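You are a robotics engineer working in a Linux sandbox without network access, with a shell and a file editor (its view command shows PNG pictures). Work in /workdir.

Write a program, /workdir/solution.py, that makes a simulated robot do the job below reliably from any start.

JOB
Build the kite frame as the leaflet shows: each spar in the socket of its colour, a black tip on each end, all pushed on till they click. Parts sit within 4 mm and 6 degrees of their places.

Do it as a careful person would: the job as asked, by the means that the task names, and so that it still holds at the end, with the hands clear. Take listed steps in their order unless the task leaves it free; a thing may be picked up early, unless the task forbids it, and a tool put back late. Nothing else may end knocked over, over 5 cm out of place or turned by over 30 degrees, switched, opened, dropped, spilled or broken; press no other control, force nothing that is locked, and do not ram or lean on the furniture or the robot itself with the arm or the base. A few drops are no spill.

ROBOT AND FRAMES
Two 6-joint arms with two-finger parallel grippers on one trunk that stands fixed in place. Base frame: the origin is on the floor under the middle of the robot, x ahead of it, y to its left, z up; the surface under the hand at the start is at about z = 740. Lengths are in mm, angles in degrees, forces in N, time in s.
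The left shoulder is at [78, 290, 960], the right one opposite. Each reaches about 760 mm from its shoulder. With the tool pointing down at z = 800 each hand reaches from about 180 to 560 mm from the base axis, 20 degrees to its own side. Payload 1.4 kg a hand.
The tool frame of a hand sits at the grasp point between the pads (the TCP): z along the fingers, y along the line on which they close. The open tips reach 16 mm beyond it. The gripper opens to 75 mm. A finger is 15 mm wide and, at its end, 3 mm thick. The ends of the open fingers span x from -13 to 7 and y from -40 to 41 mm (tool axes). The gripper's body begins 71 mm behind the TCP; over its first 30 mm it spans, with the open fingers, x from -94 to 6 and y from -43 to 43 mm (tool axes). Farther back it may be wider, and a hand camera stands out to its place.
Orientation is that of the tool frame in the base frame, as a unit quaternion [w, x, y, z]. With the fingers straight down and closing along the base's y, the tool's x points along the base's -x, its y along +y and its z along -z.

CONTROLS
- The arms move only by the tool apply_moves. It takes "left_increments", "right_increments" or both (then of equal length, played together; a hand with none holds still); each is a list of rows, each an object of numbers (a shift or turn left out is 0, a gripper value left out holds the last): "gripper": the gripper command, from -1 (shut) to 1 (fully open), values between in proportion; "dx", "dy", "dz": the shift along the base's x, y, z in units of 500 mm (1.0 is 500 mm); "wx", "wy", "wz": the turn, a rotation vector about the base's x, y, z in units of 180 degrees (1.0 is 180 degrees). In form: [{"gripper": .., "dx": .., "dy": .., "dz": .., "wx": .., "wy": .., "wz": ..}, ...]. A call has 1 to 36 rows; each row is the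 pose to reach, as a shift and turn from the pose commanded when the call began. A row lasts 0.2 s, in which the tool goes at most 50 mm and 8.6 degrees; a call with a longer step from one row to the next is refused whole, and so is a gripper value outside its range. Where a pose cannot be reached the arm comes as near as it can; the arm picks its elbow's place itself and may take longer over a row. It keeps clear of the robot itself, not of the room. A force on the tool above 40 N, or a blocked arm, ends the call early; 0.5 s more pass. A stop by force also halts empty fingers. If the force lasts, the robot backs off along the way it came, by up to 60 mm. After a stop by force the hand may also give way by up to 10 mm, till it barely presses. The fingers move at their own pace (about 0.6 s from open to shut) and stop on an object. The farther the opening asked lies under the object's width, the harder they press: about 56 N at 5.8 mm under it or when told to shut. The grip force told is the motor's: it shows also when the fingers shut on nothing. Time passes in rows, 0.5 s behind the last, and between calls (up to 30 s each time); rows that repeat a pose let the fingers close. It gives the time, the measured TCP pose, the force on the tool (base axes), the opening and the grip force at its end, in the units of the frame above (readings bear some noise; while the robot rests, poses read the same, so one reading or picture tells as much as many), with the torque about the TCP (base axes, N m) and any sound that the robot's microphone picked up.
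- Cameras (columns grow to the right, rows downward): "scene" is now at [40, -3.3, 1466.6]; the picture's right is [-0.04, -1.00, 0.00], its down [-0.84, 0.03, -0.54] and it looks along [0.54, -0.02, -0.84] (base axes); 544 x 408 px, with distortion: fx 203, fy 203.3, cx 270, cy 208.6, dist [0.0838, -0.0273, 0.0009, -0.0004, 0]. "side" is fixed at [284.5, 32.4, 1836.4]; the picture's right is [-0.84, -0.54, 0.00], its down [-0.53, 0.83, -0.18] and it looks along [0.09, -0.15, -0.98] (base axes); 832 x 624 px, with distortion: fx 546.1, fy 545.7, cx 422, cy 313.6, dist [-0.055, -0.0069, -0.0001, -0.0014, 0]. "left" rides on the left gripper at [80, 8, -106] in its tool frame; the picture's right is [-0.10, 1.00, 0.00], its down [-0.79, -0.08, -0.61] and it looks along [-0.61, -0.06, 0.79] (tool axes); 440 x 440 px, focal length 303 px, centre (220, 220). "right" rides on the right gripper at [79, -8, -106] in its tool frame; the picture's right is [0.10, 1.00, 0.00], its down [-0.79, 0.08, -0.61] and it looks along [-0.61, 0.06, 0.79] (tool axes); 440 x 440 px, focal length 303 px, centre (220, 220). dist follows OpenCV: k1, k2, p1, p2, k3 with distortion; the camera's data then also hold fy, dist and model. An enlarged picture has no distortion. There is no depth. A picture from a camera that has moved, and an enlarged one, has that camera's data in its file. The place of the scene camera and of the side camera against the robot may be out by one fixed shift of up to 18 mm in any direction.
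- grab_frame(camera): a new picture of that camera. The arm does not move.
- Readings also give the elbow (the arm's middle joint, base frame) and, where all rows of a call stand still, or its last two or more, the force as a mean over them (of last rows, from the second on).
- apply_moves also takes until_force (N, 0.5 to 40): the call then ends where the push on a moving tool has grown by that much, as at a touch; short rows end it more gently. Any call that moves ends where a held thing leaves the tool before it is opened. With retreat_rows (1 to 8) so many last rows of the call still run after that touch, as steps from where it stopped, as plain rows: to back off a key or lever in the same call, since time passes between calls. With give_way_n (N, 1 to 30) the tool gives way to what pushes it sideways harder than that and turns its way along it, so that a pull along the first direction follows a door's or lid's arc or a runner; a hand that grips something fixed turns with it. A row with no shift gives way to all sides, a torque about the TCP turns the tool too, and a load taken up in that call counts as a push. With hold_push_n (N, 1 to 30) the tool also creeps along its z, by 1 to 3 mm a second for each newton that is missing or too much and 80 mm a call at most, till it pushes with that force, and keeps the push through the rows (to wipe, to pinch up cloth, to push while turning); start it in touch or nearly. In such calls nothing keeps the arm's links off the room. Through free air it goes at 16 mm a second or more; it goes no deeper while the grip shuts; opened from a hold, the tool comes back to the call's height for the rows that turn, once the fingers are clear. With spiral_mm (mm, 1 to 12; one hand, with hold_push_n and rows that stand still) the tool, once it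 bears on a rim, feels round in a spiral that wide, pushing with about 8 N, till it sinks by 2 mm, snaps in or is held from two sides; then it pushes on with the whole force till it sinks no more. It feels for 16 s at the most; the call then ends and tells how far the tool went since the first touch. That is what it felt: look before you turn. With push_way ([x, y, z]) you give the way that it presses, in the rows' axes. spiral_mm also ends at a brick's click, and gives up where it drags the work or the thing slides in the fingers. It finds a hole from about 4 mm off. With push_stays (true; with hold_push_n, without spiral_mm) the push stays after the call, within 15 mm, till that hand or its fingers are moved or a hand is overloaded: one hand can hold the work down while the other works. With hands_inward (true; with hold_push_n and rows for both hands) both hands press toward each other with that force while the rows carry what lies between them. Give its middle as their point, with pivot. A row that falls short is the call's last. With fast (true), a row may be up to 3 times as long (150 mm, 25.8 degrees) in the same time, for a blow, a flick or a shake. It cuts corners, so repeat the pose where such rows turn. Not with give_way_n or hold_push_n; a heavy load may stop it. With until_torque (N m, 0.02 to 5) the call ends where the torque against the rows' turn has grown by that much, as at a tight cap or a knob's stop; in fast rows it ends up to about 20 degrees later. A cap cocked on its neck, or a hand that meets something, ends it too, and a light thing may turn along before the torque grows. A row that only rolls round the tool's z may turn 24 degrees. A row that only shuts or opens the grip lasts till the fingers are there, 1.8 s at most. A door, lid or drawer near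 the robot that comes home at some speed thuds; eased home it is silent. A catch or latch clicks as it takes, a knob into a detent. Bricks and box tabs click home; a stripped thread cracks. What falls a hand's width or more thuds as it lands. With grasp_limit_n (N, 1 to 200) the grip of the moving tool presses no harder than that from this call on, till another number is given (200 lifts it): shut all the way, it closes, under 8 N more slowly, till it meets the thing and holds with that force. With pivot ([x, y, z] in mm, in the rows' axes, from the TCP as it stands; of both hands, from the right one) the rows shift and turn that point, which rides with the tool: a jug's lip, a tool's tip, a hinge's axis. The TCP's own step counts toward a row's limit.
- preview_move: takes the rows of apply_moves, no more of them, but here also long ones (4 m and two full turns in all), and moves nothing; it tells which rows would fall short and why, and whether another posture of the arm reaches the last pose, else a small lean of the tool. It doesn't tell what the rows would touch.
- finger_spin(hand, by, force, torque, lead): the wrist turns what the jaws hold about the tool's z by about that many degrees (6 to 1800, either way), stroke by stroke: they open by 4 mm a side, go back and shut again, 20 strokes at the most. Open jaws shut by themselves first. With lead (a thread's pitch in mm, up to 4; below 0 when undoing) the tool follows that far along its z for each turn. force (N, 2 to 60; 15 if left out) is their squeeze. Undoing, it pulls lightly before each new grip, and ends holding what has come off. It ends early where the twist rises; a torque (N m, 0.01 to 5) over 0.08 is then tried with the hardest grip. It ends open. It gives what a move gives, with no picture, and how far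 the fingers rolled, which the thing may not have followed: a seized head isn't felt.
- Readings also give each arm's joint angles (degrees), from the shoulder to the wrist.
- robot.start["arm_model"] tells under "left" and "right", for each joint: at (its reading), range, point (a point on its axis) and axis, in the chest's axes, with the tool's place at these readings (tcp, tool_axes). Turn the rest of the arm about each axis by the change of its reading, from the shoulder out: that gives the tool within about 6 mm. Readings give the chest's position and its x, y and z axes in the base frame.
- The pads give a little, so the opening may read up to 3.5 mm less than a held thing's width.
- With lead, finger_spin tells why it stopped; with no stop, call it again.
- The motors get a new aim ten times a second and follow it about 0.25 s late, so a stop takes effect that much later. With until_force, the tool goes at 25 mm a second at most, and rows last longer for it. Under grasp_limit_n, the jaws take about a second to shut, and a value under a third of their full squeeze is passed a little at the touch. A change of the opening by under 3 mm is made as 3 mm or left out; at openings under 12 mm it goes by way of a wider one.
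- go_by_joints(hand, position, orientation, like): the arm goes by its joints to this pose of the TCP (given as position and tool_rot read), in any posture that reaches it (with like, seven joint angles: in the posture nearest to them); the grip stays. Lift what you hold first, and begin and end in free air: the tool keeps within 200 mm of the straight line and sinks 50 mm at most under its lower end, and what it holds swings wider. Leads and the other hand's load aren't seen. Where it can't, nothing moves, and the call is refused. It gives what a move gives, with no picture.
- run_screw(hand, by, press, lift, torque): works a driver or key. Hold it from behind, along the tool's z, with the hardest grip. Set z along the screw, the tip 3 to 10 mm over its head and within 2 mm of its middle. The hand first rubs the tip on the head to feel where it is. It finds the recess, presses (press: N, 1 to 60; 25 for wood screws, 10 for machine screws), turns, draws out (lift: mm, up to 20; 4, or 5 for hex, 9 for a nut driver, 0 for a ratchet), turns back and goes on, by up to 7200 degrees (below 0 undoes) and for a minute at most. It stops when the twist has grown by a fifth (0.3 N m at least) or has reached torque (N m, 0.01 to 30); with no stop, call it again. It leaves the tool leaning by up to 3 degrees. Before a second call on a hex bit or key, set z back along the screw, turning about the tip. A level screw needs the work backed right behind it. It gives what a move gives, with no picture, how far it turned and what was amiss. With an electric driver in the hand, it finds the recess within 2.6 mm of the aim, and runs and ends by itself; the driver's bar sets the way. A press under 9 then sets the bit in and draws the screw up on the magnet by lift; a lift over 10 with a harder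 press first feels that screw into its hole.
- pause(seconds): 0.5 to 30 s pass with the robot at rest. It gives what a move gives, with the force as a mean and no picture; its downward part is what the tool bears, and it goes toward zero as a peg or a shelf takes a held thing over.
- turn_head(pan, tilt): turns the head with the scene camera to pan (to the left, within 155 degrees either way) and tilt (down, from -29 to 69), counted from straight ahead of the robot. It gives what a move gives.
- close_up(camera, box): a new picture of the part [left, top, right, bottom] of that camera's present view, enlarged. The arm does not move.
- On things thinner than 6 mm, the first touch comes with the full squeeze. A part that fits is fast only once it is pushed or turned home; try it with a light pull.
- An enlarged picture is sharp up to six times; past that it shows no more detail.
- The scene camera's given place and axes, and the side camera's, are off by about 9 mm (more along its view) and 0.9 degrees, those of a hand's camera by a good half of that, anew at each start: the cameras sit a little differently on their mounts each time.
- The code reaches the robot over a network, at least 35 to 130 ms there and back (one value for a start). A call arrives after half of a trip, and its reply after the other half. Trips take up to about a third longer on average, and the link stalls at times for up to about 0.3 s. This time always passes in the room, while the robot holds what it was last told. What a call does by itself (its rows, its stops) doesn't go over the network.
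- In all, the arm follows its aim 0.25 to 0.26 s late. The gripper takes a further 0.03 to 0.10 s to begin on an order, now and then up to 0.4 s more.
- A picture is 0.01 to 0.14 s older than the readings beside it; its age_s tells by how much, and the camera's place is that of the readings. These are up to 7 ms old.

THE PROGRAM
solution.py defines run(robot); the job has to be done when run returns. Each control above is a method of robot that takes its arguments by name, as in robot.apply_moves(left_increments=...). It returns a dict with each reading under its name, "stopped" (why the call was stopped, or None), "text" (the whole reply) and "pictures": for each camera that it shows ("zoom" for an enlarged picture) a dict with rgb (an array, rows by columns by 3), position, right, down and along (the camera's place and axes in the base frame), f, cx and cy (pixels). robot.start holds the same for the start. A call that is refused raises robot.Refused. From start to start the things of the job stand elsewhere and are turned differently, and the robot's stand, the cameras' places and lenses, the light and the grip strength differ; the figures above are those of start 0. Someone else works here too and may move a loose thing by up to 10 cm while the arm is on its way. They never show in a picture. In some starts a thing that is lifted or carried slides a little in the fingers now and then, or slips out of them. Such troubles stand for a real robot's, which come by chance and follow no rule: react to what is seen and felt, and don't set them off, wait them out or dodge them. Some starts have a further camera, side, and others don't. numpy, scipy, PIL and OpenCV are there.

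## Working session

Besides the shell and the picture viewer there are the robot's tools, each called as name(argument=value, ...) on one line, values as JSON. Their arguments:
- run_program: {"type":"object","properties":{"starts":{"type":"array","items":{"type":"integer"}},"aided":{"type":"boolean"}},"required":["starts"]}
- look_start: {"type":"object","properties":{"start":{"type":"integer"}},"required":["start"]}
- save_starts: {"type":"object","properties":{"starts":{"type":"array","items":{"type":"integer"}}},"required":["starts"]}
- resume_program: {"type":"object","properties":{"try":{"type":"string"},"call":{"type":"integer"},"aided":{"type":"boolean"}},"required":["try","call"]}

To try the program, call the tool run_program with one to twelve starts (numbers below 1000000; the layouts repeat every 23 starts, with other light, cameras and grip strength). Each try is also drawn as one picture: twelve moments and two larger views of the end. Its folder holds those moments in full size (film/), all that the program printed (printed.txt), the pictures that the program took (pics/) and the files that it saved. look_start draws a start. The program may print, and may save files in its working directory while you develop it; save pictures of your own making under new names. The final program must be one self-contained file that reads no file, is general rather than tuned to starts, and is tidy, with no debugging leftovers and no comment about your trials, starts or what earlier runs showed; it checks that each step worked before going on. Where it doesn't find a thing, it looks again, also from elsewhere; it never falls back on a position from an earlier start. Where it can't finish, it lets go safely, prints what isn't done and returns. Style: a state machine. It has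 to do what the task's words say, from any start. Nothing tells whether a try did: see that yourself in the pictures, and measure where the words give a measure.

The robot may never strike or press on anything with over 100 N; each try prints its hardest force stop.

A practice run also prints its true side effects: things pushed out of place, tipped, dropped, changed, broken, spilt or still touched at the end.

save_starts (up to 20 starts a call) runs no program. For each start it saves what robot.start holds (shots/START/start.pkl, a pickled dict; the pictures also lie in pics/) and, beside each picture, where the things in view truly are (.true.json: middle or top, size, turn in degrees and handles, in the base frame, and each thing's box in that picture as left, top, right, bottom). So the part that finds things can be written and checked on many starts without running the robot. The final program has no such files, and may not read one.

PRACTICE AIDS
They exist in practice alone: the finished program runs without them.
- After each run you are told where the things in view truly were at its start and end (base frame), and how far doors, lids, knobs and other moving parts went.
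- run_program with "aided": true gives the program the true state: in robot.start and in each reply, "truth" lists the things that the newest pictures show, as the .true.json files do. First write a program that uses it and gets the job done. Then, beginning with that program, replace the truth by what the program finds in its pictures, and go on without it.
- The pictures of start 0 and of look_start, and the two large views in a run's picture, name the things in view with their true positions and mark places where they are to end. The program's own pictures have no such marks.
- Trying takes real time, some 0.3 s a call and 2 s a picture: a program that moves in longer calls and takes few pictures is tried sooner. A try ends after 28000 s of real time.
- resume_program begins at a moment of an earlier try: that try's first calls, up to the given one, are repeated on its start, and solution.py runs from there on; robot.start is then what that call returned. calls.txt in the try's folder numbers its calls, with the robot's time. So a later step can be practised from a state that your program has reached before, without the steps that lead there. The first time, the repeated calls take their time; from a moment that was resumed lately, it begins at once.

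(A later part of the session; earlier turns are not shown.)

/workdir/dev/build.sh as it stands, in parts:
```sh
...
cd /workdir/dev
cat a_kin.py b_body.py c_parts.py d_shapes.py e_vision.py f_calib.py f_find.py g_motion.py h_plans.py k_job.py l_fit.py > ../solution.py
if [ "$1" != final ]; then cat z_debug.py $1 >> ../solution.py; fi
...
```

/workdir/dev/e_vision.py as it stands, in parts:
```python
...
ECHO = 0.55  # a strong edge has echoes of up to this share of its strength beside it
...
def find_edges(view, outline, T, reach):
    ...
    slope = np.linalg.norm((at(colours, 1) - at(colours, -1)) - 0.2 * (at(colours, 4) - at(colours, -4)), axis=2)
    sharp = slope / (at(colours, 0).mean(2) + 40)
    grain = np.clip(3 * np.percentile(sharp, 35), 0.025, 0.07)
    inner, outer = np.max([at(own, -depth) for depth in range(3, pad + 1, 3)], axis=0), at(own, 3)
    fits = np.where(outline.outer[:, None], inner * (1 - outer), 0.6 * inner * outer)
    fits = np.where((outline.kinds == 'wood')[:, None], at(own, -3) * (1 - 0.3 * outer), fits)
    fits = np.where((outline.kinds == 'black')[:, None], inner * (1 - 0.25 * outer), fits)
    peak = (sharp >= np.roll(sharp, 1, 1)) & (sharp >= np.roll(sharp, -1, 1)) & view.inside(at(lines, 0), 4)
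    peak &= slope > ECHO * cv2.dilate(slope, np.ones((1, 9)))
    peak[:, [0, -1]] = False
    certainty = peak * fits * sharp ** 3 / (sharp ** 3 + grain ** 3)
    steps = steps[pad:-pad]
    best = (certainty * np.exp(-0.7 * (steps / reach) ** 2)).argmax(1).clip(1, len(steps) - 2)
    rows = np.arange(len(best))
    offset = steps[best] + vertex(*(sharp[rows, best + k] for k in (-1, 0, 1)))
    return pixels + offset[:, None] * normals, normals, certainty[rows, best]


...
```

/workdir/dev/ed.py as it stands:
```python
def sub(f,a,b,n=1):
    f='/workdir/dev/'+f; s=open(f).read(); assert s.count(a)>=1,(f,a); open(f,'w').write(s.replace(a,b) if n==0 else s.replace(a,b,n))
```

```bash
cd /workdir/dev; cat g_motion.py h_plans.py
```

```text
# ------------------------------------------------------------ planning moves
LEVERS = np.array([450.0, 450.0, 400.0, 250.0, 220.0, 150.0])  # mm of travel per radian of each joint
FRONT_X, NEAREST_WALL = 700.0, 480.0
PLATE_X, PLATE_Z = 158.0, 865.0  # the front and the top of the plate that carries the arms
POSTS = np.array([[60.0, 300, 70], [60, -300, 70], [0, 0, 55]])  # x, y and radius of the robot's columns


class Hand:
    """One arm: what it reads, what it was last told, and what it carries."""

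    def __init__(self, name, start):
        joints = np.array(start['arm_model'][name]['point'])
        self.name, self.arm = name, Arm(np.add(start['chest position'], [*joints[0, :2], joints[1, 2]]))
        self.read(start)
        self.mount = inverse(self.T) @ View(start['pictures'][name], TABLE_TINT).T
        self.camera_error, self.wall = np.zeros(3), NEAREST_WALL
        self.aim, self.lead, self.opening = self.q, np.zeros(6), self.width
        self.load, self.load_pose, self.working = None, None, False  # working: the load is held fit for fitting

    def read(self, reply):
        w, x, y, z = reply[self.name + '_tool_rot']
        self.T = pose(Rotation.from_quat([x, y, z, w]).as_matrix(), reply[self.name + '_position'])
        self.q = self.arm.joints(self.T, nearest=True)
        self.width = reply[self.name + '_gripper_width']

    def increments(self, rows):
        """Rows of joint angles as the robot takes them: shifts and turns from the pose last told."""
        told, units = self.arm.tool(self.aim), np.repeat([500, np.pi], 3)
        return [dict(zip(('dx', 'dy', 'dz', 'wx', 'wy', 'wz'), (difference(T, told) / units).tolist()),
                     gripper=min(self.opening / 37.5 - 1, 1.0)) for T in self.arm.tool(np.array(rows))]

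    def body(self):
        load = None if self.load is None else carry(self.load_pose, self.load.balls())
        return Body(self, max(self.width, self.opening), load)

    def fingers(self):
        return finger_shape(self.width), self.T

    def push(self, force, point):
        """How far the joints' aims must lead for the tool to push with that force at that point."""
        twist = np.cross(point - self.T[:3, 3], force)
        return self.arm.jacobian(self.q).T @ np.concatenate([force, twist]) / STIFFNESS


class Body:
    """An arm with its hand and load, covered by balls that allow for the error of the readings."""

    def __init__(self, hand, opening, load=None):
        self.arm, self.side, self.wall = hand.arm, SIDE[hand.name], hand.wall
        self.balls = hand_balls(opening, self.side)
        self.far = len(self.balls) - 1  # the camera and the load can meet the hand's own arm
        if load is not None:
            self.balls = np.vstack([self.balls, load])
        self.balls[:, 3] += 0.07 * np.linalg.norm(self.balls[:, :3], axis=1)

    def at(self, q):
        """The balls of hand and load, those of the links, and the line that the robot itself keeps clear."""
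        _, elbow, wrist, hand, T = self.arm.chain(q)
        line = np.stack([elbow, (elbow + wrist) / 2, (elbow + 3 * wrist) / 4, wrist, hand], -2)
        return carry(T, self.balls), link_balls(self.arm, q), np.concatenate([line, 0 * line[..., :1]], -1)

    def margins(self, q, other):
        """What is left to the clutter, the leaflet, the walls, the robot and the joints' limits; `other` is from at()."""
        room, q = joint_room(q), np.nan_to_num(q)
        own, links, line = self.at(q)
        x, y, z, r = np.moveaxis(np.concatenate([own, links[..., :10, :]], -2), -1, 0)
        posts = np.linalg.norm(own[..., None, :2] - POSTS[:, :2], axis=-1) - POSTS[:, 2] - own[..., 3:]
        return np.stack([(z - r).min(-1) - CLUTTER_Z, FRONT_X - (x + r).max(-1),
                         (np.where(y * self.side > 0, self.wall, NEAREST_WALL) - np.abs(y) - r).min(-1),
                         np.minimum(x - r + 120, np.maximum(x - r - PLATE_X, z - r - PLATE_Z)).min(-1), posts.min((-1, -2)),
                         ball_gap(own[..., self.far:, :], links[..., 5:, :]),
                         ball_gap(np.concatenate([own, links], -2), np.concatenate(other[:2], -2)) - 8,
                         ball_gap(line, other[2]) - 170, 4 * (room - 3)], -1)


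def plan_path(body, start, goal, other, random):
    """Joint waypoints from start to goal that keep their margins, or None; grows a tree from each end."""
    least = np.minimum(body.margins(np.array([start, goal]), other).min(0), 0) - 2

    def length(a, b):
        return np.linalg.norm((a - b) * LEVERS, axis=-1)

    def advance(a, b):
        """How far the straight way from a to b is clear, from 0 to 1."""
        parts = np.linspace(0, 1, int(length(a, b) / 14) + 2)
        clear = (body.margins(a + parts[:, None] * (b - a), other) >= least).all(1)
        return 1.0 if clear.all() else parts[max(clear.argmin() - 2, 0)]

    def grow(tree, target):
        nearest = int(length(np.array([q for q, _ in tree]), target).argmin())
        part = advance(tree[nearest][0], target)
        if part > 0:
            tree.append((tree[nearest][0] + part * (target - tree[nearest][0]), nearest))
        return part

    def branch(tree):
        nodes, index = [], len(tree) - 1
        while index is not None:
            q, index = tree[index]
            nodes.append(q)
        return nodes

    if advance(start, goal) == 1:
        return [goal]
    trees = [[(start, None)], [(goal, None)]]
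    for attempt in range(700):
        first, second = trees[attempt % 2], trees[1 - attempt % 2]
        target = start + random.random() * (goal - start) + random.normal(size=6) * min(60 + attempt, 300) / LEVERS
        if grow(first, target) > 0 and grow(second, first[-1][0]) == 1:
            break
    else:
        return None
    path = branch(trees[0])[::-1] + branch(trees[1])[1:]
    for _ in range(25):
        i, j = sorted(random.integers(len(path) - 1, size=2))
        a, b = (path[k] + random.random() * (path[k + 1] - path[k]) for k in (i, j))
        if i < j and advance(a, b) == 1:
            path[i + 1:j + 1] = [a, b]
    return path[1:]


def joint_rows(arm, start, waypoints, stride):
    """Waypoints with so many points between them that no row goes farther than `stride` mm or 8 degrees."""
    rows = []
    for a, b in zip([start] + list(waypoints), waypoints):
        poses = arm.tool(np.linspace(a, b, 9))
        distance, angle = np.max([pose_gap(A, B) for A, B in zip(poses, poses[1:])], axis=0) * 8
        rows += list(np.linspace(a, b, int(max(distance / stride, angle / 8)) + 2)[1:])
    return rows


# ------------------------------------------------------------ driving the robot
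DEAD_BAND = np.radians([0.25, 0.8, -1.0, 0.5, 0.4, 0.5])
WOBBLE = (3, -2.6, 2.2, -1.9, 1.6, -1.3, 1, -0.7, 0.4, 0)  # a dying shake that works the friction out of the joints
SHIVER = (2, -1.7, 1.4, -1.1, 0.8, -0.5, 0)
TREMOR = (1.3, -1.3, 1, -0.7, 0)  # gentle enough for the end of a long spar
EASE = (0.35, 0.6, 0.8, 0.93, 1, 1)
FIRM_GRIP, LOOSE_GRIP = 200, 4


class Trouble(Exception):
    """A step has not worked."""


class Rig:
    """The robot: moves in joint space, and pictures as views."""

    def __init__(self, robot):
        self.robot, self.random = robot, np.random.default_rng(1)
        self.heard = []  # 1 for each joint that has clicked home, -1 for each that has popped out
        self.hands = {name: Hand(name, robot.start) for name in SIDE}
        self.tints = {name: table_tint(picture['rgb']) for name, picture in robot.start['pictures'].items()}
        self.fixed = {name: View(picture, self.tints[name]) for name, picture in robot.start['pictures'].items()
                      if name not in SIDE}

    def other(self, hand):
        return self.hands[OTHER[hand.name]]

    def play(self, paths, strict=True, **options):
        """Plays rows of joint angles for one or both hands; tells whether all of them were reached."""
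        whole, count = True, max(len(rows) for rows in paths.values())
        for first in range(0, count, 36):
            chunks = {hand: rows[first:first + 36] for hand, rows in paths.items()}
            reply = self.robot.apply_moves(**{hand.name + '_increments': hand.increments(rows) for hand, rows in chunks.items()},
                                           **options)
            for sounds in re.findall(r'heard: .*', reply['text']):
                self.heard += [-1 if sound == 'pop' else 1 for sound in re.findall(r'snap|click|pop', sounds)]
            for hand in self.hands.values():
                hand.read(reply)
            short = [int(row) for rows in re.findall(r'as the arm can: row ([\d, ]+)', reply['text']) for row in rows.split(',')]
            for hand, rows in chunks.items():
                hand.aim = rows[min(short) - 1] if short and len(paths) > 1 else rows[-1]  # two hands stop at a short row
                if reply['stopped'] or (len(paths) == 1 and len(rows) in short):
                    hand.aim, hand.lead = hand.q, np.zeros(6)
            whole &= not (reply['stopped'] or short)
            if strict and not whole:
                raise Trouble(f"a move was cut short: {reply['stopped'] or 'out of reach'}")
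            if any(hand.load and hand.width < 2 for hand in self.hands.values()):
                raise Trouble('a part has slipped from the fingers')
            if reply['stopped']:
                break
        return whole

    def follow(self, hand, waypoints, stride, shake, learn):
        """Goes through joint waypoints and shakes in at the last; `learn` is how much of the miss to make up for."""
        rows = joint_rows(hand.arm, hand.aim, [q + hand.lead for q in waypoints], stride)
        rows += joint_rows(hand.arm, rows[-1], [rows[-1] + size * DEAD_BAND for size in shake], 48)
        self.play({hand: [within_limits(row, 0.3) for row in rows]})
        hand.lead = hand.lead + learn * (waypoints[-1] - hand.q)

    def slide(self, hand, *poses, stride=20, shake=(), learn=0.0, slack=4.0):
        """Moves the tool in straight lines through the poses, which it may miss by `slack` mm for want of reach."""
        waypoints = []
        for A, B in zip((hand.arm.tool(hand.aim - hand.lead),) + poses, poses):
            count = int(max(np.divide(pose_gap(A, B), (stride, 6)))) + 1
            for T in (blend(A, B, (i + 1) / count) for i in range(count)):
                waypoints.append(within_limits(hand.arm.joints(T, nearest=True), 1))
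                if pose_gap(hand.arm.tool(waypoints[-1]), T)[0] > slack:
                    raise Trouble('a pose is out of reach')
        self.follow(hand, waypoints, 1.2 * stride, shake, learn)

    def close_in(self, hand, T, beyond):
        """Comes to a pose from behind, so that each joint's friction is taken up for going on toward `beyond`."""
        goal = hand.arm.joints(T, nearest=True)
        onward = hand.arm.joints(beyond, nearest=True) - goal
        slack = np.sign(onward) * np.abs(DEAD_BAND)
        back, end = goal + hand.lead - 2 * slack - 0.7 * onward, goal + hand.lead + slack
        rows = joint_rows(hand.arm, hand.aim, [back, back], 25) + [back + part * (end - back) for part in EASE]
        self.play({hand: rows})
        hand.lead = hand.lead + 0.85 * (goal - hand.q)

    def travel(self, hand, T, settle=False):
        """Takes the tool through free air to a pose."""
        goal, body, other = within_limits(hand.arm.joints(T, nearest=True), 4), hand.body(), self.other(hand)
        other, path = other.body().at(other.q), None
        if body.margins(goal, other)[2:].min() > -18:
            path = plan_path(body, hand.aim - hand.lead, goal, other, self.random)
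        if path is None:
            raise Trouble('there is no clear way')
        self.follow(hand, path, 40, WOBBLE if settle else (), 0.8 * settle)

    def grip(self, hand, opening, force=FIRM_GRIP):
        hand.opening = opening
        self.play({hand: [hand.aim] * 2}, grasp_limit_n=force)

    def covers(self, margin):
        """Balls over both arms and their loads."""
        balls = np.vstack([balls for hand in self.hands.values() for balls in hand.body().at(hand.q)[:2]])
        return balls + [0, 0, 0, margin]

    def close_up(self, camera, box):
        picture = self.robot.close_up(camera=camera, box=[int(edge) for edge in box])['pictures']['zoom']
        hand = self.hands.get(camera)
        return View(picture, self.tints[camera], hand.T[:3, :3] @ hand.camera_error if hand else (0, 0, 0))

    def look(self, hand, balls=None):
        """A picture of a hand's camera, enlarged as far as it still shows the balls."""
        if balls is None:
            picture = self.robot.grab_frame(camera=hand.name)['pictures'][hand.name]
            return View(picture, self.tints[hand.name], hand.T[:3, :3] @ hand.camera_error)
        whole = View(self.robot.start['pictures'][hand.name], TABLE_TINT)
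        points = place(inverse(hand.T @ shift(*hand.camera_error) @ hand.mount), balls[:, :3])
        pixels, reach = whole.project(points), whole.f * balls[:, 3:] / np.maximum(points[:, 2:], 30)
        low, high = (pixels - reach).min(0).clip(0, whole.size), (pixels + reach).max(0).clip(0, whole.size)
        side = int(np.clip((high - low).max(), 100, whole.size.min()))
        corner = np.round((low + high - side) / 2).clip(0, whole.size - side)
        return self.close_up(hand.name, [*corner, *(corner + side)])


# ------------------------------------------------------- grasps and postures
Grasp = collections.namedtuple('Grasp', 'T opening width lead')


def grasp_at(point, yaw, pitch, below, opening, width, lead=(0, 0, 0), roll=0.0):
    """A grasp at a point of a part, the fingers ending `below` mm under it; a pitch below 0 reaches farther."""
    sine, cosine = np.sin(np.radians(pitch)), np.cos(np.radians(pitch))
    depth = FINGER_END - (below - max(-5 * sine, 6 * sine)) / cosine
    axes = turn(EZ, yaw) @ turn(EX, roll) @ DOWN @ turn(EY, pitch)
    return Grasp(pose(axes, point) @ shift(-2, 0, -depth), opening, width, shift(*lead))


# The grasps for fitting. Plug and mouth point to the camera's side, and the fingers are pressed onto the
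# table or the hub, so that the depth of the grasp is known; the lead allows for their sliding as they press.
WORKING = {'cross': grasp_at([0, 0, 18], 0, 0, 8, 26, 7.0, (0, 0, -4.5)),
           'spar': grasp_at([42, 0, 0], 0, 15, 4.8, 24, 4.8, (-3, 0, -4.5)),
           'tip': grasp_at([10, 0, 0], 0, 10, 7, 30, 12.8, (-3.5, 0, -4.5))}


def fetching_grasps(name, aside):
    """The grasps that take a part from its rest, each with its cost; `aside` shifts them along a spar."""
    for pitch, roll, yaw in itertools.product((10, 0, -10, -20, -28, -35, -41, -47), (0, 10, -10, 20, -20), (0, 180)):
        cost = abs(pitch) / 3 + abs(roll) * 0.7
        if name == 'cross' and roll == 0:
            yield cost, grasp_at([0, 0, 18], yaw, pitch, 8, 26, 7.0, (0, 0, -2))
        elif name in SPAR_LENGTH:
            yield cost + yaw / 18, grasp_at([BETWEEN_RIBS[name] + aside + (3 if yaw else -3), 0, 0], yaw, pitch, 7.5, 24, 4.8, roll=roll)
        elif name == 'tip':
            yield cost, grasp_at([13, 0, 0], yaw + 90, pitch, 6.5, 42, 25.0 + abs(roll) / 15, roll=roll)
            yield cost + 15, grasp_at([10, 0, 0], yaw, pitch, 5, 26, 12.8, roll=roll)


def laying(T, width):
    """The grasp by which a part is laid down; a flat one is raised a little, to keep the camera off the table."""
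    return Grasp(T @ pose(turn(EY, max(0.0, -38 - np.degrees(np.arcsin(T[2, 0]))))), width + 18, width, shift())


def approach(sort, T, grasp):
    """The tool's poses for a far look, a near look and the grasp itself; T may be a stack."""
    far = grasp.T.copy()
    far[:3, 3] = SORTS[sort].middle - far[:3, :3] @ [5, 0, 100]
    return T @ far, T @ grasp.lead @ grasp.T @ shift(z=-25), T @ grasp.lead @ grasp.T


def way_out(body, T):
    """From a tool pose at the table: straight up, on until clear of all clutter, and back from the leaflet."""
    x, _, z, r = carry(T, body.balls).T
    inward = 20 * unit((body.arm.base - T[:3, 3])[:2]) * (joint_room(body.arm.joints(shift(z=60) @ T)) < 15)
    up = shift(*inward, max(40.0, CLUTTER_Z + 6 - (z - r).min())) @ T
    return shift(z=14) @ T, up, shift(x=min(0.0, FRONT_X - (x + r).max() - inward[0])) @ up


def way_back(T):
    """From a tool pose at the table, with open fingers: off the part, then up."""
    return T @ shift(z=-25), shift(z=45) @ T @ shift(z=-25)


def spare(body, tools, other):
    """For stacks of tool poses at the table: the degrees left in the joints, or -90 where the arm does not fit."""
    q = body.arm.joints(tools)
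    camera = carry(tools, body.balls[body.far:body.far + 1])[..., 0, :]
    fits = (body.margins(q, other)[..., 2:].min(-1) >= 0) & (camera[..., 2] - camera[..., 3] > TABLE_Z)
    return np.where(fits, joint_room(q), -90.0)


def pick_spare(hand, part, grasp, other):
    tools = approach(part.sort, part.T, grasp)
    body = Body(hand, grasp.opening)
    return spare(body, np.array(tools + way_out(body, tools[2])), other).min()


def plan_lay(table, distances, part, uses):
    """The best bare spot for a part: its score and pose, or None. A use is (hand, grasp, the other arm)."""
    x, y, yaw = np.meshgrid(np.arange(200, 640, 20), np.arange(-480, 481, 20), np.radians(np.arange(0, 360, 15)))
    poses = np.tile(shift(z=TABLE_Z + SORTS[part.sort].lying), (x.size, 1, 1))
    poses[:, :3, :3], poses[:, 0, 3], poses[:, 1, 3] = axis_turns(2, yaw.ravel()), x.ravel(), y.ravel()
    score = np.zeros(len(poses))
    for hand, grasp, _ in uses:
        joints = np.min([joint_room(hand.arm.joints(T)) for T in approach(part.sort, poses, grasp)[::2]], axis=0)
        poses, score = poses[joints > 7], (score + np.minimum(joints, 25))[joints > 7]
    room = table.room(distances, carry(poses, part.balls()))
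    for hand, grasp, _ in uses:
        room = np.minimum(room, table.room(distances, carry(poses @ grasp.T, Body(hand, grasp.opening).balls)) + 5)
    score += np.minimum(room, 45) + 0.2 * np.minimum(room, 80)
    for batch in np.array_split(np.argsort(-score)[:3000], 30):
        good = room[batch] > -12
        for hand, grasp, other in uses:
            body = Body(hand, grasp.opening, carry(inverse(grasp.T), part.balls()))
            far, _, tool = approach(part.sort, poses[batch], grasp)
            good &= (spare(body, tool, other) > 7) & (spare(body, shift(z=70) @ tool, other) > 5)
            for T in (far, *way_back(tool)):
                good &= spare(Body(hand, grasp.opening), T, other) > 4
        if good.any():
            return score[batch[good.argmax()]], poses[batch[good.argmax()]]
    return None


def viewpoint(hand, spot, distance, other, aside=0):
    """A tool pose from which the hand's camera sees a spot, as steeply as the reach allows, or None."""
    azimuth = np.degrees(np.arctan2(*(spot - hand.arm.base)[1::-1]))
    for pitch, yaw in itertools.product(range(10, -51, -10), (0, 40, -40, 80, -80)):
        R = turn(EZ, azimuth + yaw) @ DOWN @ turn(EY, pitch)
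        T = pose(R, spot - R @ [aside, 0, distance])
        q = hand.arm.joints(T)
        if joint_room(q) > 8 and Body(hand, 75).margins(q, other).min() >= 0:
            return T
    return None


# Postures in which the two arms, the frame and the part keep clear of each other, for the left hand holding
# the frame: the hub's place, the yaw, pitch and roll of the seat, and the right hand's roll about the seat.
POSTURES = {('spar', 'yellow'): (487, 186, 840, -91, -29, 0, 85),
            ('spar', 'blue'): (315, 18, 843, -32, -4, -51, 98),
            ('spar', 'green'): (350, 115, 903, -52, -25, -18, 61),
            ('spar', 'red'): (315, 14, 931, -24, -7, -57, 109),
            ('tip', 'yellow'): (489, 199, 919, -94, -21, 12, 72),
            ('tip', 'blue'): (302, 250, 873, -53, -19, -16, 51),
            ('tip', 'green'): (315, 125, 912, -52, -26, -16, 55),
            ('tip', 'red'): (300, -35, 940, -31, 2, -63, 107)}
Seating = collections.namedtuple('Seating', 'depth forces shake')
SEATING = {'spar': Seating(PLUG_LENGTH, (19, 23, 26), SHIVER), 'tip': Seating(TIP_DEPTH, (23, 26, 29), TREMOR)}
BACK = shift(z=-55)
FRAME_PARK = pose(turn(EZ, 35), (330, 305, 845))


def posture(sort, colour):
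    """The frame's pose for a step, and that of the part when it just meets its seat."""
    *hub, yaw, pitch, roll, part_roll = POSTURES[sort, colour]
    frame = pose(turn(EZ, yaw) @ turn(EY, pitch) @ turn(EX, roll) @ turn(EZ, -SOCKET_YAW[colour]), hub)
    return frame, frame @ seat_in_frame(sort, colour) @ pose(turn(EX, part_roll))


def parking(hand):
    """Where a hand waits, out of the other's way and the cameras'."""
    if hand.name == 'left' and hand.load and hand.load.sort == 'cross':
        return FRAME_PARK @ WORKING['cross'].T
    side = SIDE[hand.name]
    return pose(turn(EZ, -10 * side) @ DOWN, (250, 400 * side, 960))
```

```bash
cd /workdir/dev; cat t44.py t45.py t51.py t52.py d_shapes.py c_parts.py; cat z_debug.py
```

```text
# collect the 'end' tracks; list jumps
exec(open('/workdir/dev/vlib.py').read())
E=[]
for d in sorted(sum((glob.glob(f'/workdir/runs/{r}*') for r in sys.argv[1:]),[])):
    D=pickle.load(open(d+'/tracks.pkl','rb')); V,TR,M=D['views'],D['tracks'],D['moves']
    rel=[m['call'] for i,m in enumerate(M) if m['state']=='release' and M[i-1]['state']!='release']
    for t in TR:
        if t['name'] in('end','cross') and t['state'] in('present','align','insert') and len(t['others'])==3:
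            v=V[t['view']]; E.append(dict(run=os.path.basename(d),step=sum(c<=v['call'] for c in rel),t=t,v=v,n=t['view'],tip=[u for u in TR if u['view']==t['view'] and u is not t]))
pickle.dump(E,open('/workdir/dev/ends.pkl','wb')); print(len(E))
for k in range(4,8):
    J=[(e['run'][-3:],e['n']) for e in E if e['step']==k and e['t']['spread']==8 and np.linalg.norm(e['t']['T'][:3,3]-e['t']['expected'][:3,3])>7]
    print(k,collections.Counter(j[0] for j in J)); print('  ',[j for j in J if j[0]!='131'][:24])
exec(open('/workdir/dev/vlib.py').read())
E=pickle.load(open('/workdir/dev/ends.pkl','rb'))
def pickE(run,n): return next(e for e in E if e['run'].startswith(run[:3]) and e['run'].endswith(run[3:]) and e['n']==n)
def crop(e,T=None,w=220,h=330,gam=1,dots=True):
    v=mkview(e['v']); t=e['t']; T=t['T'] if T is None else T; C=inverse(v.T); im=((v.rgb/255)**gam*255).astype(np.uint8)
    o=Outline(v,SHAPES[t['name']],C@T,[(a,C@b) for a,b in oth(t)]); px,_=o.seen(v,C@T)
    for p in px[::3] if dots else (): cv2.circle(im,tuple(int(round(x)) for x in p*4),3,(255,0,255),-1,cv2.LINE_AA,2)
    c=v.project(place(C@T,[-10,0,0])); x0=int(np.clip(c[0]-w//2,0,440-w)); y0=int(np.clip(c[1]-h*.6,0,440-h)); im=im[y0:y0+h,x0:x0+w].copy()
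    cv2.putText(im,f"{e['run'][1:3]}/{e['run'][-3:]} v{e['n']} s{e['step']}",(3,14),0,.45,(0,0,255),1); return im
if __name__=='__main__':
    sheet([crop(pickE(*a)) for a in [('032131',88),('032119',104),('032132',99),('032132',104),('032125',95),('032130',79),('032133',110),('031115',105),('031120',101),('032128',138),('031120',113),('032132',140)]],6)
# re-track the last look before each crossing, and the look after it
__name__='x'
exec(open('/workdir/dev/t45.py').read())
ECHO=float(os.environ.get('ECHO',ECHO)); steps=[int(a) for a in sys.argv[2].split(',')]; out=[]
for i,e in enumerate(E):
    if e['run'][:3]=='029' or e['step'] not in steps or e['t']['state']!='align': continue
    D=open(f"/workdir/runs/{e['run']}/log.txt").read().split('\n'); k=max(j for j,l in enumerate(D) if l.startswith(f"      v{e['n']} "))
    if 'insert' not in D[k+1]: continue
    end=next(j for j in range(k+2,len(D)) if re.search(r'\] (align|release|recover|test)',D[j])); ok='release' in D[end] or any('snap' in l for l in D[k:end])
    sort,col=LEAFLET[e['step']]; row=dict(run=e['run'],n=e['n'],step=e['step'],ok=ok)
    rel=np.eye(4) if sort=='tip' else seat_in_frame(sort,col); v=mkview(e['v']); u=e['tip'][0]; tool=e['v']['tools']['right'][0]
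    f=track(v,SHAPES[u['name']],u['T'],4,4,oth(u)); row['ps']=(u['support'],f.support)
    old=inverse(tool)@e['t']['others'][1][1]; new=inverse(tool)@f.T; row['part']=place(inverse(u['T']),f.T[:3,3])
    if sort=='tip': new=levelled(new,old,place(inverse(tool),v.T[:3,3]))
    for key,x in (('near',e),('seen',E[i+1] if ok and E[i+1]['t']['state']=='insert' else None)):
        if x is None: continue
        v=mkview(x['v']); t=x['t']; tool=x['v']['tools']['right'][0]; f=track(v,SHAPES[t['name']],t['expected'],t['spread'],t['tilt'],oth(t)); Ts=[(t['T'],old),(f.T,new)]
        if sort=='tip': Ts.append((between_sides(v,f.T,oth(t)),new))
        g=[]
        for T,P in Ts:
            S=T@rel; eye=unit(place(inverse(S),v.T[:3,3])*(0,1,1)); p=place(inverse(S),(tool@P)[:3,3]); g.append((p[0],p@eye,p@np.cross(EX,eye),np.degrees((inverse(S)@tool@P)[:3,0]@eye)))
        row[key]=np.array(g); row[key+'s']=(t['support'],f.support)
    out.append(row)
pickle.dump(out,open(sys.argv[1],'wb'))
import pickle,sys,numpy as np
np.set_printoptions(precision=1,suppress=True,linewidth=220)
R=sum((pickle.load(open(f,'rb')) for f in sys.argv[1:]),[])
for k in sorted({r['step'] for r in R}):
    A=[r for r in R if r['step']==k]; print('step',k,'supports part',np.mean([r['ps'] for r in A],0).round(2)*100,'seat',np.mean([r['nears'] for r in A],0).round(2)*100,'part shift',np.mean([r['part'] for r in A],0),np.std([r['part'] for r in A],0))
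    for j in range(len(A[0]['near'])):
        s=np.array([r['seen'][j] for r in A if 'seen' in r]); n=np.array([r['near'][j] for r in A if r['ok']])
        print('  ',j,'seen',s.mean(0),s.std(0),'in %.1f +- %.1f'%(n[:,1].mean(),n[:,1].std()),'[%.1f %.1f] tilt %.1f %.1f'%(n[:,1].min(),n[:,1].max(),n[:,3].mean(),n[:,3].std()),'missed',np.sort([r['near'][j][1] for r in A if not r['ok']]).round(0).astype(int).tolist())

# ------------------------------------------------- shapes as a camera sees them
class Shape:
    """Convex solids, each of one kind of surface, and the rims and sides of those that are round."""

    def __init__(self):
        self.solids, self.rims, self.sides = [], [], []

    def block(self, kind, corners):
        planes = np.unique(ConvexHull(corners).equations.round(4), axis=0)
        self.solids.append((kind, planes))
        return self

    def box(self, kind, low, high):
        return self.block(kind, np.array(list(itertools.product(*zip(low, high))), float))

    def lathe(self, kind, profile, T=np.eye(4), rims=True):
        """Adds a body of revolution about the x of T; the profile lists (distance along, radius)."""
        angles = np.linspace(0, 2 * np.pi, 24, endpoint=False)
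        for (s0, r0), (s1, r1) in zip(profile, profile[1:]):
            if s1 > s0:
                self.block(kind, place(T, [[s, r * np.cos(a), r * np.sin(a)]
                                           for s, r in ((s0, r0), (s1, r1)) for a in angles]))
                if s1 - s0 > 1.2:
                    self.sides.append((kind, T, s0, r0, s1, r1))
        self.rims += [(kind, T, s, r) for s, r in profile if rims]
        return self

    def edges(self, eye, spacing):
        """Points on the rims and on the sides' outlines as seen from `eye`, with tangents and kinds."""
        points, tangents, kinds = [], [], []

        def add(kind, T, local, along):
            points.append(place(T, local))
            tangents.append(unit(along) @ T[:3, :3].T)
            kinds.extend([kind] * len(local))

        for kind, T, s, r in self.rims:
            a = np.linspace(0, 2 * np.pi, max(8, int(2 * np.pi * r / spacing)), endpoint=False)
            add(kind, T, np.column_stack([s + 0 * a, r * np.cos(a), r * np.sin(a)]),
                np.column_stack([0 * a, -np.sin(a), np.cos(a)]))
        for kind, T, s0, r0, s1, r1 in self.sides:
            x, y, z = place(inverse(T), eye)
            cosine = (r0 + (r1 - r0) * (x - s0) / (s1 - s0)) / max(np.hypot(y, z), 1e-6)
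            count = max(1, round((s1 - s0) / spacing))
            for sign in (-1, 1) if abs(cosine) < 1 else ():
                a = np.arctan2(z, y) + sign * np.arccos(cosine)
                start, end = (np.array([s, r * np.cos(a), r * np.sin(a)]) for s, r in ((s0, r0), (s1, r1)))
                part = (np.arange(count)[:, None] + 0.5) / count
                add(kind, T, start + part * (end - start), np.tile(end - start, (count, 1)))
        return np.vstack(points), np.vstack(tangents), np.array(kinds)


def cast(bodies, rays):
    """What rays from the origin meet first among (shape, pose) pairs: its kind and its distance."""
    nearest, kinds = np.full(len(rays), np.inf), np.full(len(rays), 'nothing')
    for shape, T in bodies:
        eye, ways = inverse(T)[:3, 3], rays @ T[:3, :3]
        for kind, planes in shape.solids:
            slope = ways @ planes[:, :3].T
            slope[slope == 0] = 1e-12
            reach = -(planes[:, :3] @ eye + planes[:, 3]) / slope
            enter = np.where(slope < 0, reach, 0).max(1)
            hit = (enter < np.where(slope > 0, reach, np.inf).min(1)) & (enter < nearest)
            nearest[hit], kinds[hit] = enter[hit], kind
    return kinds, nearest


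def cross_shape():
    shape = Shape().box('white', (-13, -13, -10), (13, 13, 10)).box('white', (-11, -4, 10), (11, 4, 24))
    for colour, yaw in SOCKET_YAW.items():
        shape.lathe(colour, [(13, SOCKET_RADIUS), (SOCKET_MOUTH, SOCKET_RADIUS), (SOCKET_MOUTH, 5.4)],
                    pose(turn(EZ, yaw)))
    return shape


def spar_shape(colour):
    shape = Shape().lathe(colour, PLUG_PROFILE)
    return shape.lathe('wood', [(PLUG_PROFILE[-1][0], 3.0), (95, 3.0)], rims=False)


def finger_shape(opening):
    """Both fingers, a little too large, as things that hide others."""
    shape = Shape()
    corners = np.array([[8, 0, 17], [-4, 0, 17], [8, 4, 17], [-4, 4, 17], [8, 0, -48], [8, 26, -48],
                        [-72, 0, -48], [-72, 20, -48]], float) + [0, opening / 2 - 0.3, 0]
    shape.block('finger', corners).block('finger', corners * [1, -1, 1])
    return shape.box('finger', (-94, -68, -80), (6, 68, -48))


SOCKET_RADIUS, SPAR_RADIUS = 8.5, 3.0
PLUG_PROFILE = [(0, 2.1), (1.5, 3.4), (16, 3.4), (16, 5.0), (27, 5.0), (27, 3.1), (56, 3.1)]
TIP_PROFILE = [(0, 4.95), (0, 6.55), (0.5, 7.0), (16.5, 7.0), (18, 4.2), (20, 4.2), (21.5, 7.0), (24.5, 6.5), (26, 3.0)]
END_PROFILE = [(-70, 3.0), (-1.2, 3.0), (0, 1.9)]
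SHAPES = {colour: spar_shape(colour) for colour in SPAR_LENGTH}
SHAPES.update(cross=cross_shape(), tip=Shape().lathe('black', TIP_PROFILE), end=Shape().lathe('wood', END_PROFILE))
del SHAPES['end'].rims[0], SHAPES['tip'].rims[2]  # these do not show as edges

# ------------------------------------------------------------------- parts
# A spar's origin is its plug's end, a tip's its mouth; x runs from there along the part.
# The cross's origin is where the sockets' axes meet, with x through the blue socket and z through the fin.
SPAR_LENGTH = {'yellow': 116.0, 'blue': 241.0, 'green': 161.0, 'red': 161.0}
BETWEEN_RIBS = {'yellow': 57.0, 'blue': 56.0, 'green': 69.0, 'red': 69.0}  # where its rest leaves a spar free
SOCKET_YAW = {'blue': 0.0, 'red': 90.0, 'yellow': 180.0, 'green': 270.0}
SOCKET_MOUTH, PLUG_LENGTH, TIP_DEPTH = 32.0, 16.0, 12.0
LEAFLET = [('spar', colour) for colour in SPAR_LENGTH] + [('tip', colour) for colour in SPAR_LENGTH]

Sort = collections.namedtuple('Sort', 'middle radius lying')
SORTS = {'cross': Sort(np.array([0.0, 0, 4]), 36.0, 10.0),
         'spar': Sort(np.array([27.0, 0, 0]), 32.0, 4.8),
         'tip': Sort(np.array([13.0, 0, 0]), 16.0, 7.0)}
END_FOR_END = pose(turn(EZ, 180), 2 * SORTS['tip'].middle)


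def seat_in_frame(sort, colour):
    """Where a part meets the frame: a socket's mouth or a spar's free end, with x pointing outward."""
    return pose(turn(EZ, SOCKET_YAW[colour])) @ shift(SOCKET_MOUTH + (sort == 'tip') * (SPAR_LENGTH[colour] - PLUG_LENGTH))


def ball_row(start, end, radius, spacing):
    count = int(np.ceil(np.linalg.norm(np.subtract(end, start)) / spacing)) + 1
    return np.column_stack([np.linspace(start, end, count), np.full(count, float(radius))])


def frame_balls(fitted):
    balls = [[[0, 0, 5, 18]]]
    for colour in SOCKET_YAW:
        end = seat_in_frame('tip', colour)[:3, 3]
        balls.append([[*(23 * unit(end)), 10]])
        if ('spar', colour) in fitted:
            balls.append(ball_row(40 * unit(end), end - 4 * unit(end), 6, 18))
        if ('tip', colour) in fitted:
            balls.append([[*(end + 2 * unit(end)), 10]])
    return np.vstack(balls)


def upright(sort, T):
    """A round part's pose with its z as near to the vertical as its axis allows."""
    return T if sort == 'cross' else pose(axes_along(T[:3, 0]), T[:3, 3])


def levelled(seen, known, eye):
    """A round part's pose, slid along the line of sight and tipped until it lies in the xy plane of `known`."""
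    seen, eye = inverse(known) @ seen, place(inverse(known), eye)
    return known @ pose(axes_along(seen[:3, 0] * (1, 1, 0)), eye + (seen[:3, 3] - eye) * eye[2] / (eye[2] - seen[2, 3]))


class Part:
    """A spar (named by its colour), a tip, or the cross with all that is fitted to it."""

    def __init__(self, name, spot, fitted=()):
        self.name, self.sort = name, name if name in SORTS else 'spar'
        self.T = pose(None, spot - SORTS[self.sort].middle)
        self.known = False  # a hand's camera has seen how it is turned
        self.laid = False  # a hand has put it on the bare table
        self.awkward = False  # the fitting hand cannot get it, so it is fetched while both hands are free
        self.fumbles = 0  # picks that have failed; after them other grasps are tried
        self.fitted = fitted

    @property
    def spot(self):
        return place(self.T, SORTS[self.sort].middle)

    def explains(self, sighting):
        """Whether what was taken for another part can only have been this one, or something fitted to it."""
        return (sighting.name == self.name != 'tip'
                or bool(self.fitted) and ball_gap(carry(self.T, self.balls()), np.array([[*sighting.spot, 25]])) < 0)

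    def balls(self):
        if self.sort == 'cross':
            return frame_balls(self.fitted)
        if self.sort == 'tip':
            return np.array([[7.0, 0, 0, 9], [19, 0, 0, 9]])
        return ball_row([4, 0, 0], [SPAR_LENGTH[self.name] - 4, 0, 0], 6, 18)


# ---- development hooks (not part of the final program)
import pickle, time, os, traceback
np.set_printoptions(precision=1, suppress=True, linewidth=200)
_FILE = open('log.txt', 'w'); _print = print
def print(*a, **k): _print(*a, file=_FILE, flush=True, **k)
_LOG = {'n': 0, 'tracks': [], 'views': [], 'moves': []}
_track = track
def _shape_name(s):
    return next((k for k, v in SHAPES.items() if v is s), None)
def track(view, shape, expected, spread, tilt, others=(), **k):
    fit = _track(view, shape, expected, spread, tilt, others, **k)
    if not hasattr(view, 'n'):
        view.n = len(_LOG['views'])
        _LOG['views'].append(dict(png=cv2.imencode('.png', view.rgb.astype(np.uint8))[1], T=view.T, f=view.f, centre=view.centre, tint=view.tint, call=_LOG['n'], tools=_LOG['tools']()))
    _LOG['tracks'].append(dict(view=view.n, name=_shape_name(shape), expected=expected, spread=spread, tilt=tilt, k=k, T=fit.T, support=fit.support, state=_LOG['state'],
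                               others=[(_shape_name(s) or s.opening, T) for s, T in others]))
    if tilt != 17:
        print(f'      v{view.n} {_shape_name(shape)} {fit.support:.2f} d', place(inverse(expected), fit.T[:3, 3]), 'a %.1f' % angle_between(fit.T[:3, 0], expected[:3, 0]))
    return fit
_finger_shape = finger_shape
def finger_shape(opening):
    s = _finger_shape(opening); s.opening = opening; return s
class _Robot:
    def __init__(s, r): s.r = r; s.start = r.start; s.Refused = r.Refused; s.t = 0; s.truth = None
    def __getattr__(s, name):
        def f(**k):
            r = getattr(s.r, name)(**k); _LOG['n'] += 1; s.t = r.get('time', s.t)
            s.truth = r.get('truth', s.truth)
            extra = [l for l in r['text'].split('\n') if not l.startswith(('left_', 'right_', 'time', 'chest', 'head', 'left j', 'right j')) and 'times;' not in l and 'stops so far' not in l and l.strip()]
            if (extra and name == 'apply_moves') or r.get('stopped'): print('   >>', _LOG['n'], r.get('stopped'), extra)
            return r
        return f
_play = Rig.play
def _logged_play(self, paths, *a, **k):
    rec = dict(call=_LOG['n'], state=_LOG.get('state'), rows={h.name: np.array(r) for h, r in paths.items()}, before={n: (h.aim, h.q) for n, h in self.hands.items()}); _LOG['moves'].append(rec)
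    try: return _play(self, paths, *a, **k)
    finally: rec['after'] = {n: (h.aim, h.q, h.width) for n, h in self.hands.items()}
Rig.play = _logged_play
def _dump(j):
    P = lambda p: None if p is None else dict(name=p.name, T=p.T, known=p.known, laid=p.laid)
    return dict(loose=[P(p) for p in j.loose], fitted=list(j.fitted), layers=dict(j.table.layers), tints=j.rig.tints,
                hands={n: dict(load=P(h.load), **{k: getattr(h, k) for k in ('mount', 'camera_error', 'aim', 'lead', 'opening', 'load_pose', 'working')}) for n, h in j.rig.hands.items()})
def _restore(j, d):
    if isinstance(d, str): d = pickle.load(open(__import__('glob').glob('/workdir/runs/' + d)[0], 'rb'))
    j.fitted += d['fitted']; j.rig.heard += [1] * len(d['fitted']); j.uncalibrated = []; j.table.layers.update(d['layers']); j.rig.tints = d['tints']
    def P(p):
        if p is None: return None
        q = Part(p['name'], np.zeros(3), j.fitted if p['name'] == 'cross' else []); q.T, q.known, q.laid = p['T'], p['known'], p['laid']; return q
    j.loose = [P(p) for p in d['loose']]
    for n, h in j.rig.hands.items():
        for k, v in d['hands'][n].items(): setattr(h, k, P(v) if k == 'load' else v)
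def _wrap(name):
    f = getattr(Job, name)
    def g(self):
        _LOG['state'] = name; t = time.process_time()
        who = self.part.name if self.part and name in ('inspect', 'plan', 'pick') else ''
        if name != 'choose': print(f'[{_LOG["n"]} t={self.rig.robot.t:.0f}] {name} {who}', (self.part.spot if who else ''), (self.hand.name if name in ('pick', 'lay') else ''))
        if name in ('present', 'survey', 'put_down') or (name == 'choose' and not self.fitter.load):
            pickle.dump(_dump(self), open(f'job_{_LOG["n"]}_{name}.pkl', 'wb'))
        r = f(self)
        if name in ('survey', 'scan'): print('    loose', [(p.name, p.spot.round()[:2].astype(int).tolist()) for p in self.loose])
        if name == 'calibrate': print('    errors', [h.camera_error for h in self.rig.hands.values()])
        if name == 'inspect': print('    at', self.part.spot, 'axis', self.part.T[:3, 0] * 10, 'support %.2f' % max([t['support'] for t in _LOG['tracks'][-12:]] + [0]))
        if name == 'plan' and self.grasp is not None: print('    grasp', 'working' if self.grasp is WORKING[self.part.sort] else (self.grasp.T[:3, 2] * 10, self.grasp.width), '%.1fs' % (time.process_time() - t))
        if name == 'lay': print('    laid', self.loose[-1].name, self.loose[-1].spot, self.loose[-1].T[:3, 0] * 10)
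        if name == 'pick': print('    width', self.hand.width)
        return r
    g.__name__ = name; setattr(Job, name, g)
for _n in 'survey calibrate scan choose inspect plan pick put_down lay present align insert press test release recover give_up finish'.split(): _wrap(_n)
def run(robot):
    if 'left' not in robot.start.get('pictures', {}):
        old = pickle.load(open(__import__('glob').glob('/workdir/runs/' + FROM.split('/')[0] + '/start.pkl')[0], 'rb'))
        robot.start = {**old, **robot.start, 'pictures': old['pictures']}
    pickle.dump(dict(robot.start), open('start.pkl', 'wb'))
    job = Job(_Robot(robot)); _LOG['tools'] = lambda: {n: (h.T, h.width) for n, h in job.rig.hands.items()}
    try:
        if globals().get('FROM'): _restore(job, FROM); _LOG['n'] = int(FROM.split('job_')[1].split('_')[0])
        if globals().get('DEV_MAIN'): DEV_MAIN(job)
        else: job.run()
    except Exception: print(traceback.format_exc())
    finally:
        _FILE.close(); L = open('log.txt').read().split('\n'); _print(sum(' recover' in l for l in L), 'recoveries;', L[-2:][0][:150])
        pickle.dump({k: _LOG[k] for k in ('tracks', 'views', 'moves')}, open('tracks.pkl', 'wb'))
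```

```bash
cd /workdir/dev; export OMP_NUM_THREADS=1 OPENBLAS_NUM_THREADS=1; cat vlib.py | head -70; python3 - <<'E'
from ed import sub
sub('e_vision.py',"    peak &= slope > ECHO * cv2.dilate(slope, np.ones((1, 9)))\n","    peak &= (slope > ECHO * cv2.dilate(slope, np.ones((1, 9)))) | (outline.kinds == 'black')[:, None]\n")
E
ls *.pkl
```

```text
import json,pickle,glob,time,sys,os
for f in ('a_kin','b_body','c_parts','d_shapes','e_vision','f_calib','f_find','g_motion','h_plans'): exec(open(f'/workdir/dev/{f}.py').read())
from PIL import Image
np.set_printoptions(precision=2,suppress=True,linewidth=200)
def loadpic(f):
    d=json.load(open(f[:-4]+'.json')); d['rgb']=np.array(Image.open(f).convert('RGB')); return d
def draw(view,items,others=(),s=2,gam=.7):
    im=cv2.resize(((view.rgb/255)**gam*255).astype(np.uint8),None,fx=s,fy=s,interpolation=cv2.INTER_CUBIC)
    C=inverse(view.T)
    for shape,T,col in items:
        o=Outline(view,shape,C@T,[(a,C@b) for a,b in others]); px,n=o.seen(view,C@T)
        for p,k in zip(px,o.outer):
            cv2.circle(im,tuple(int(round(x)) for x in ((p+.5)*s-.5)*4),4,col if k else (255,255,0),-1,cv2.LINE_AA,2)
    return im
def sheet(ims,cols,f='/workdir/pics/m.png'):
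    h=max(i.shape[0] for i in ims); w=max(i.shape[1] for i in ims); M=np.zeros((h*-(-len(ims)//cols),w*cols,3),np.uint8)
    for k,i in enumerate(ims): M[k//cols*h:k//cols*h+i.shape[0],k%cols*w:k%cols*w+i.shape[1]]=i
    Image.fromarray(M).save(f)
def toolT(r,h):
    q=r[h+'_tool_rot']; return pose(Rotation.from_quat([q[1],q[2],q[3],q[0]]).as_matrix(),r[h+'_position'])
def dirn(a): return turn(EZ,a)@EX
def resid(v,shape,T,others=(),acc=None):
    """per-edge residual in mm (outward positive), keyed by (kind,s,r,rim/side)"""
    C=inverse(v.T); Tc=C@T; o=Outline(v,shape,Tc,[(a,C@b) for a,b in others])
    tg,n,c=find_edges(v,o,Tc,5); px,_=o.seen(v,Tc); m=((tg-px)*n).sum(1)*place(Tc,o.points)[:,2]/v.f
    acc={} if acc is None else acc
    for p,t,k,mi,ci,ou in zip(o.points,o.tangents,o.kinds,m,c,o.outer):
        if ci<.3: continue
        if shape is SHAPES['cross']:
            R=turn(EZ,-SOCKET_YAW[k]); p=R@p; t=R@t
        r=np.hypot(p[1],p[2])
        key=(str(k),'rim',round(p[0],1),round(r,1),bool(ou)) if abs(t[0])<1e-3 else (str(k),'side',int(p[0]//8*8),round(r*2)/2,bool(ou))
        acc.setdefault(key,[]).append(mi)
    return acc
def presid(acc):
    for k in sorted(acc):
        if len(acc[k])>3: print('   ',[x if not isinstance(x,np.floating) else float(x) for x in k],len(acc[k]),'%.2f +- %.2f'%(np.median(acc[k]),np.std(acc[k])))
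def runpic(run,n):
    """picture number n of a run, with the readings before it"""
    log=pickle.load(open(f'/workdir/runs/{run}/log.pkl','rb')); f=glob.glob(f'/workdir/runs/{run}/pics/{n:03d}_*.png')[0]
    return loadpic(f),log
def loadrun(run):
    d=pickle.load(open(glob.glob(f'/workdir/runs/{run}*/tracks.pkl')[0],'rb')); return d['views'],d['tracks']
def mkview(v):
    rgb=cv2.imdecode(v['png'],1); R=v['T'][:3,:3]
    return View(dict(rgb=rgb,right=R[:,0],down=R[:,1],along=R[:,2],position=v['T'][:3,3],f=v['f'],cx=v['centre'][0],cy=v['centre'][1]),v['tint'])
def oth(t): return [(SHAPES[n] if isinstance(n,str) else finger_shape(n),T) for n,T in t['others']]
def showv(V,TR,ns,cols=3,s=1,raw=False):
    ims=[]
    for n in ns:
        v=mkview(V[n]); im=None; ts=[t for t in TR if t['view']==n]
        if len(ts)>3: ts=[max(ts,key=lambda t:t['support'])]
        im=cv2.resize(((v.rgb/255)**.7*255).astype(np.uint8),None,fx=s,fy=s,interpolation=cv2.INTER_CUBIC); C=inverse(v.T)
        for t in ([] if raw else ts):
            o=Outline(v,SHAPES[t['name']],C@t['T'],[(a,C@b) for a,b in oth(t)]); px,_=o.seen(v,C@t['T'])
            for p,k in zip(px,o.outer): cv2.circle(im,tuple(int(round(x)) for x in ((p+.5)*s-.5)*4),3,(255,0,255) if k else (0,255,255),-1,cv2.LINE_AA,2)
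        cv2.putText(im,f"v{n} "+' '.join('%.2f'%t['support'] for t in ts),(3,14),0,.5,(255,255,255),1); ims.append(im)
    sheet(ims,cols)
def zoomv(V,TR,n,k=0,s=2,box=None,T=None,kind=None):
    v=mkview(V[n]); t=[t for t in TR if t['view']==n][k]; C=inverse(v.T)
    base=((v.rgb/255)**.7*255) if kind is None else np.dstack([v.kind(kind)*255]*3)
    im=cv2.resize(base.astype(np.uint8),None,fx=s,fy=s,interpolation=cv2.INTER_CUBIC); T=t['T'] if T is None else T
    o=Outline(v,SHAPES[t['name']],C@T,[(a,C@b) for a,b in oth(t)]); px,_=o.seen(v,C@T)
    for p,ou in zip(px,o.outer): cv2.circle(im,tuple(int(round(x)) for x in ((p+.5)*s-.5)*4),3,(255,0,255) if ou else (0,255,255),-1,cv2.LINE_AA,2)
    c=(px.min(0)+px.max(0))/2*s if box is None else np.array(box)*s; h=440; w=360
    x0=int(np.clip(c[0]-w//2,0,im.shape[1]-w)); y0=int(np.clip(c[1]-h//2-20,0,im.shape[0]-h-40)); im=im[y0:y0+h+40,x0:x0+w].copy()
    cv2.putText(im,f"v{n} {t['support']:.2f}",(3,14),0,.5,(255,255,255),1); return im
cands.pkl
ends.pkl
```

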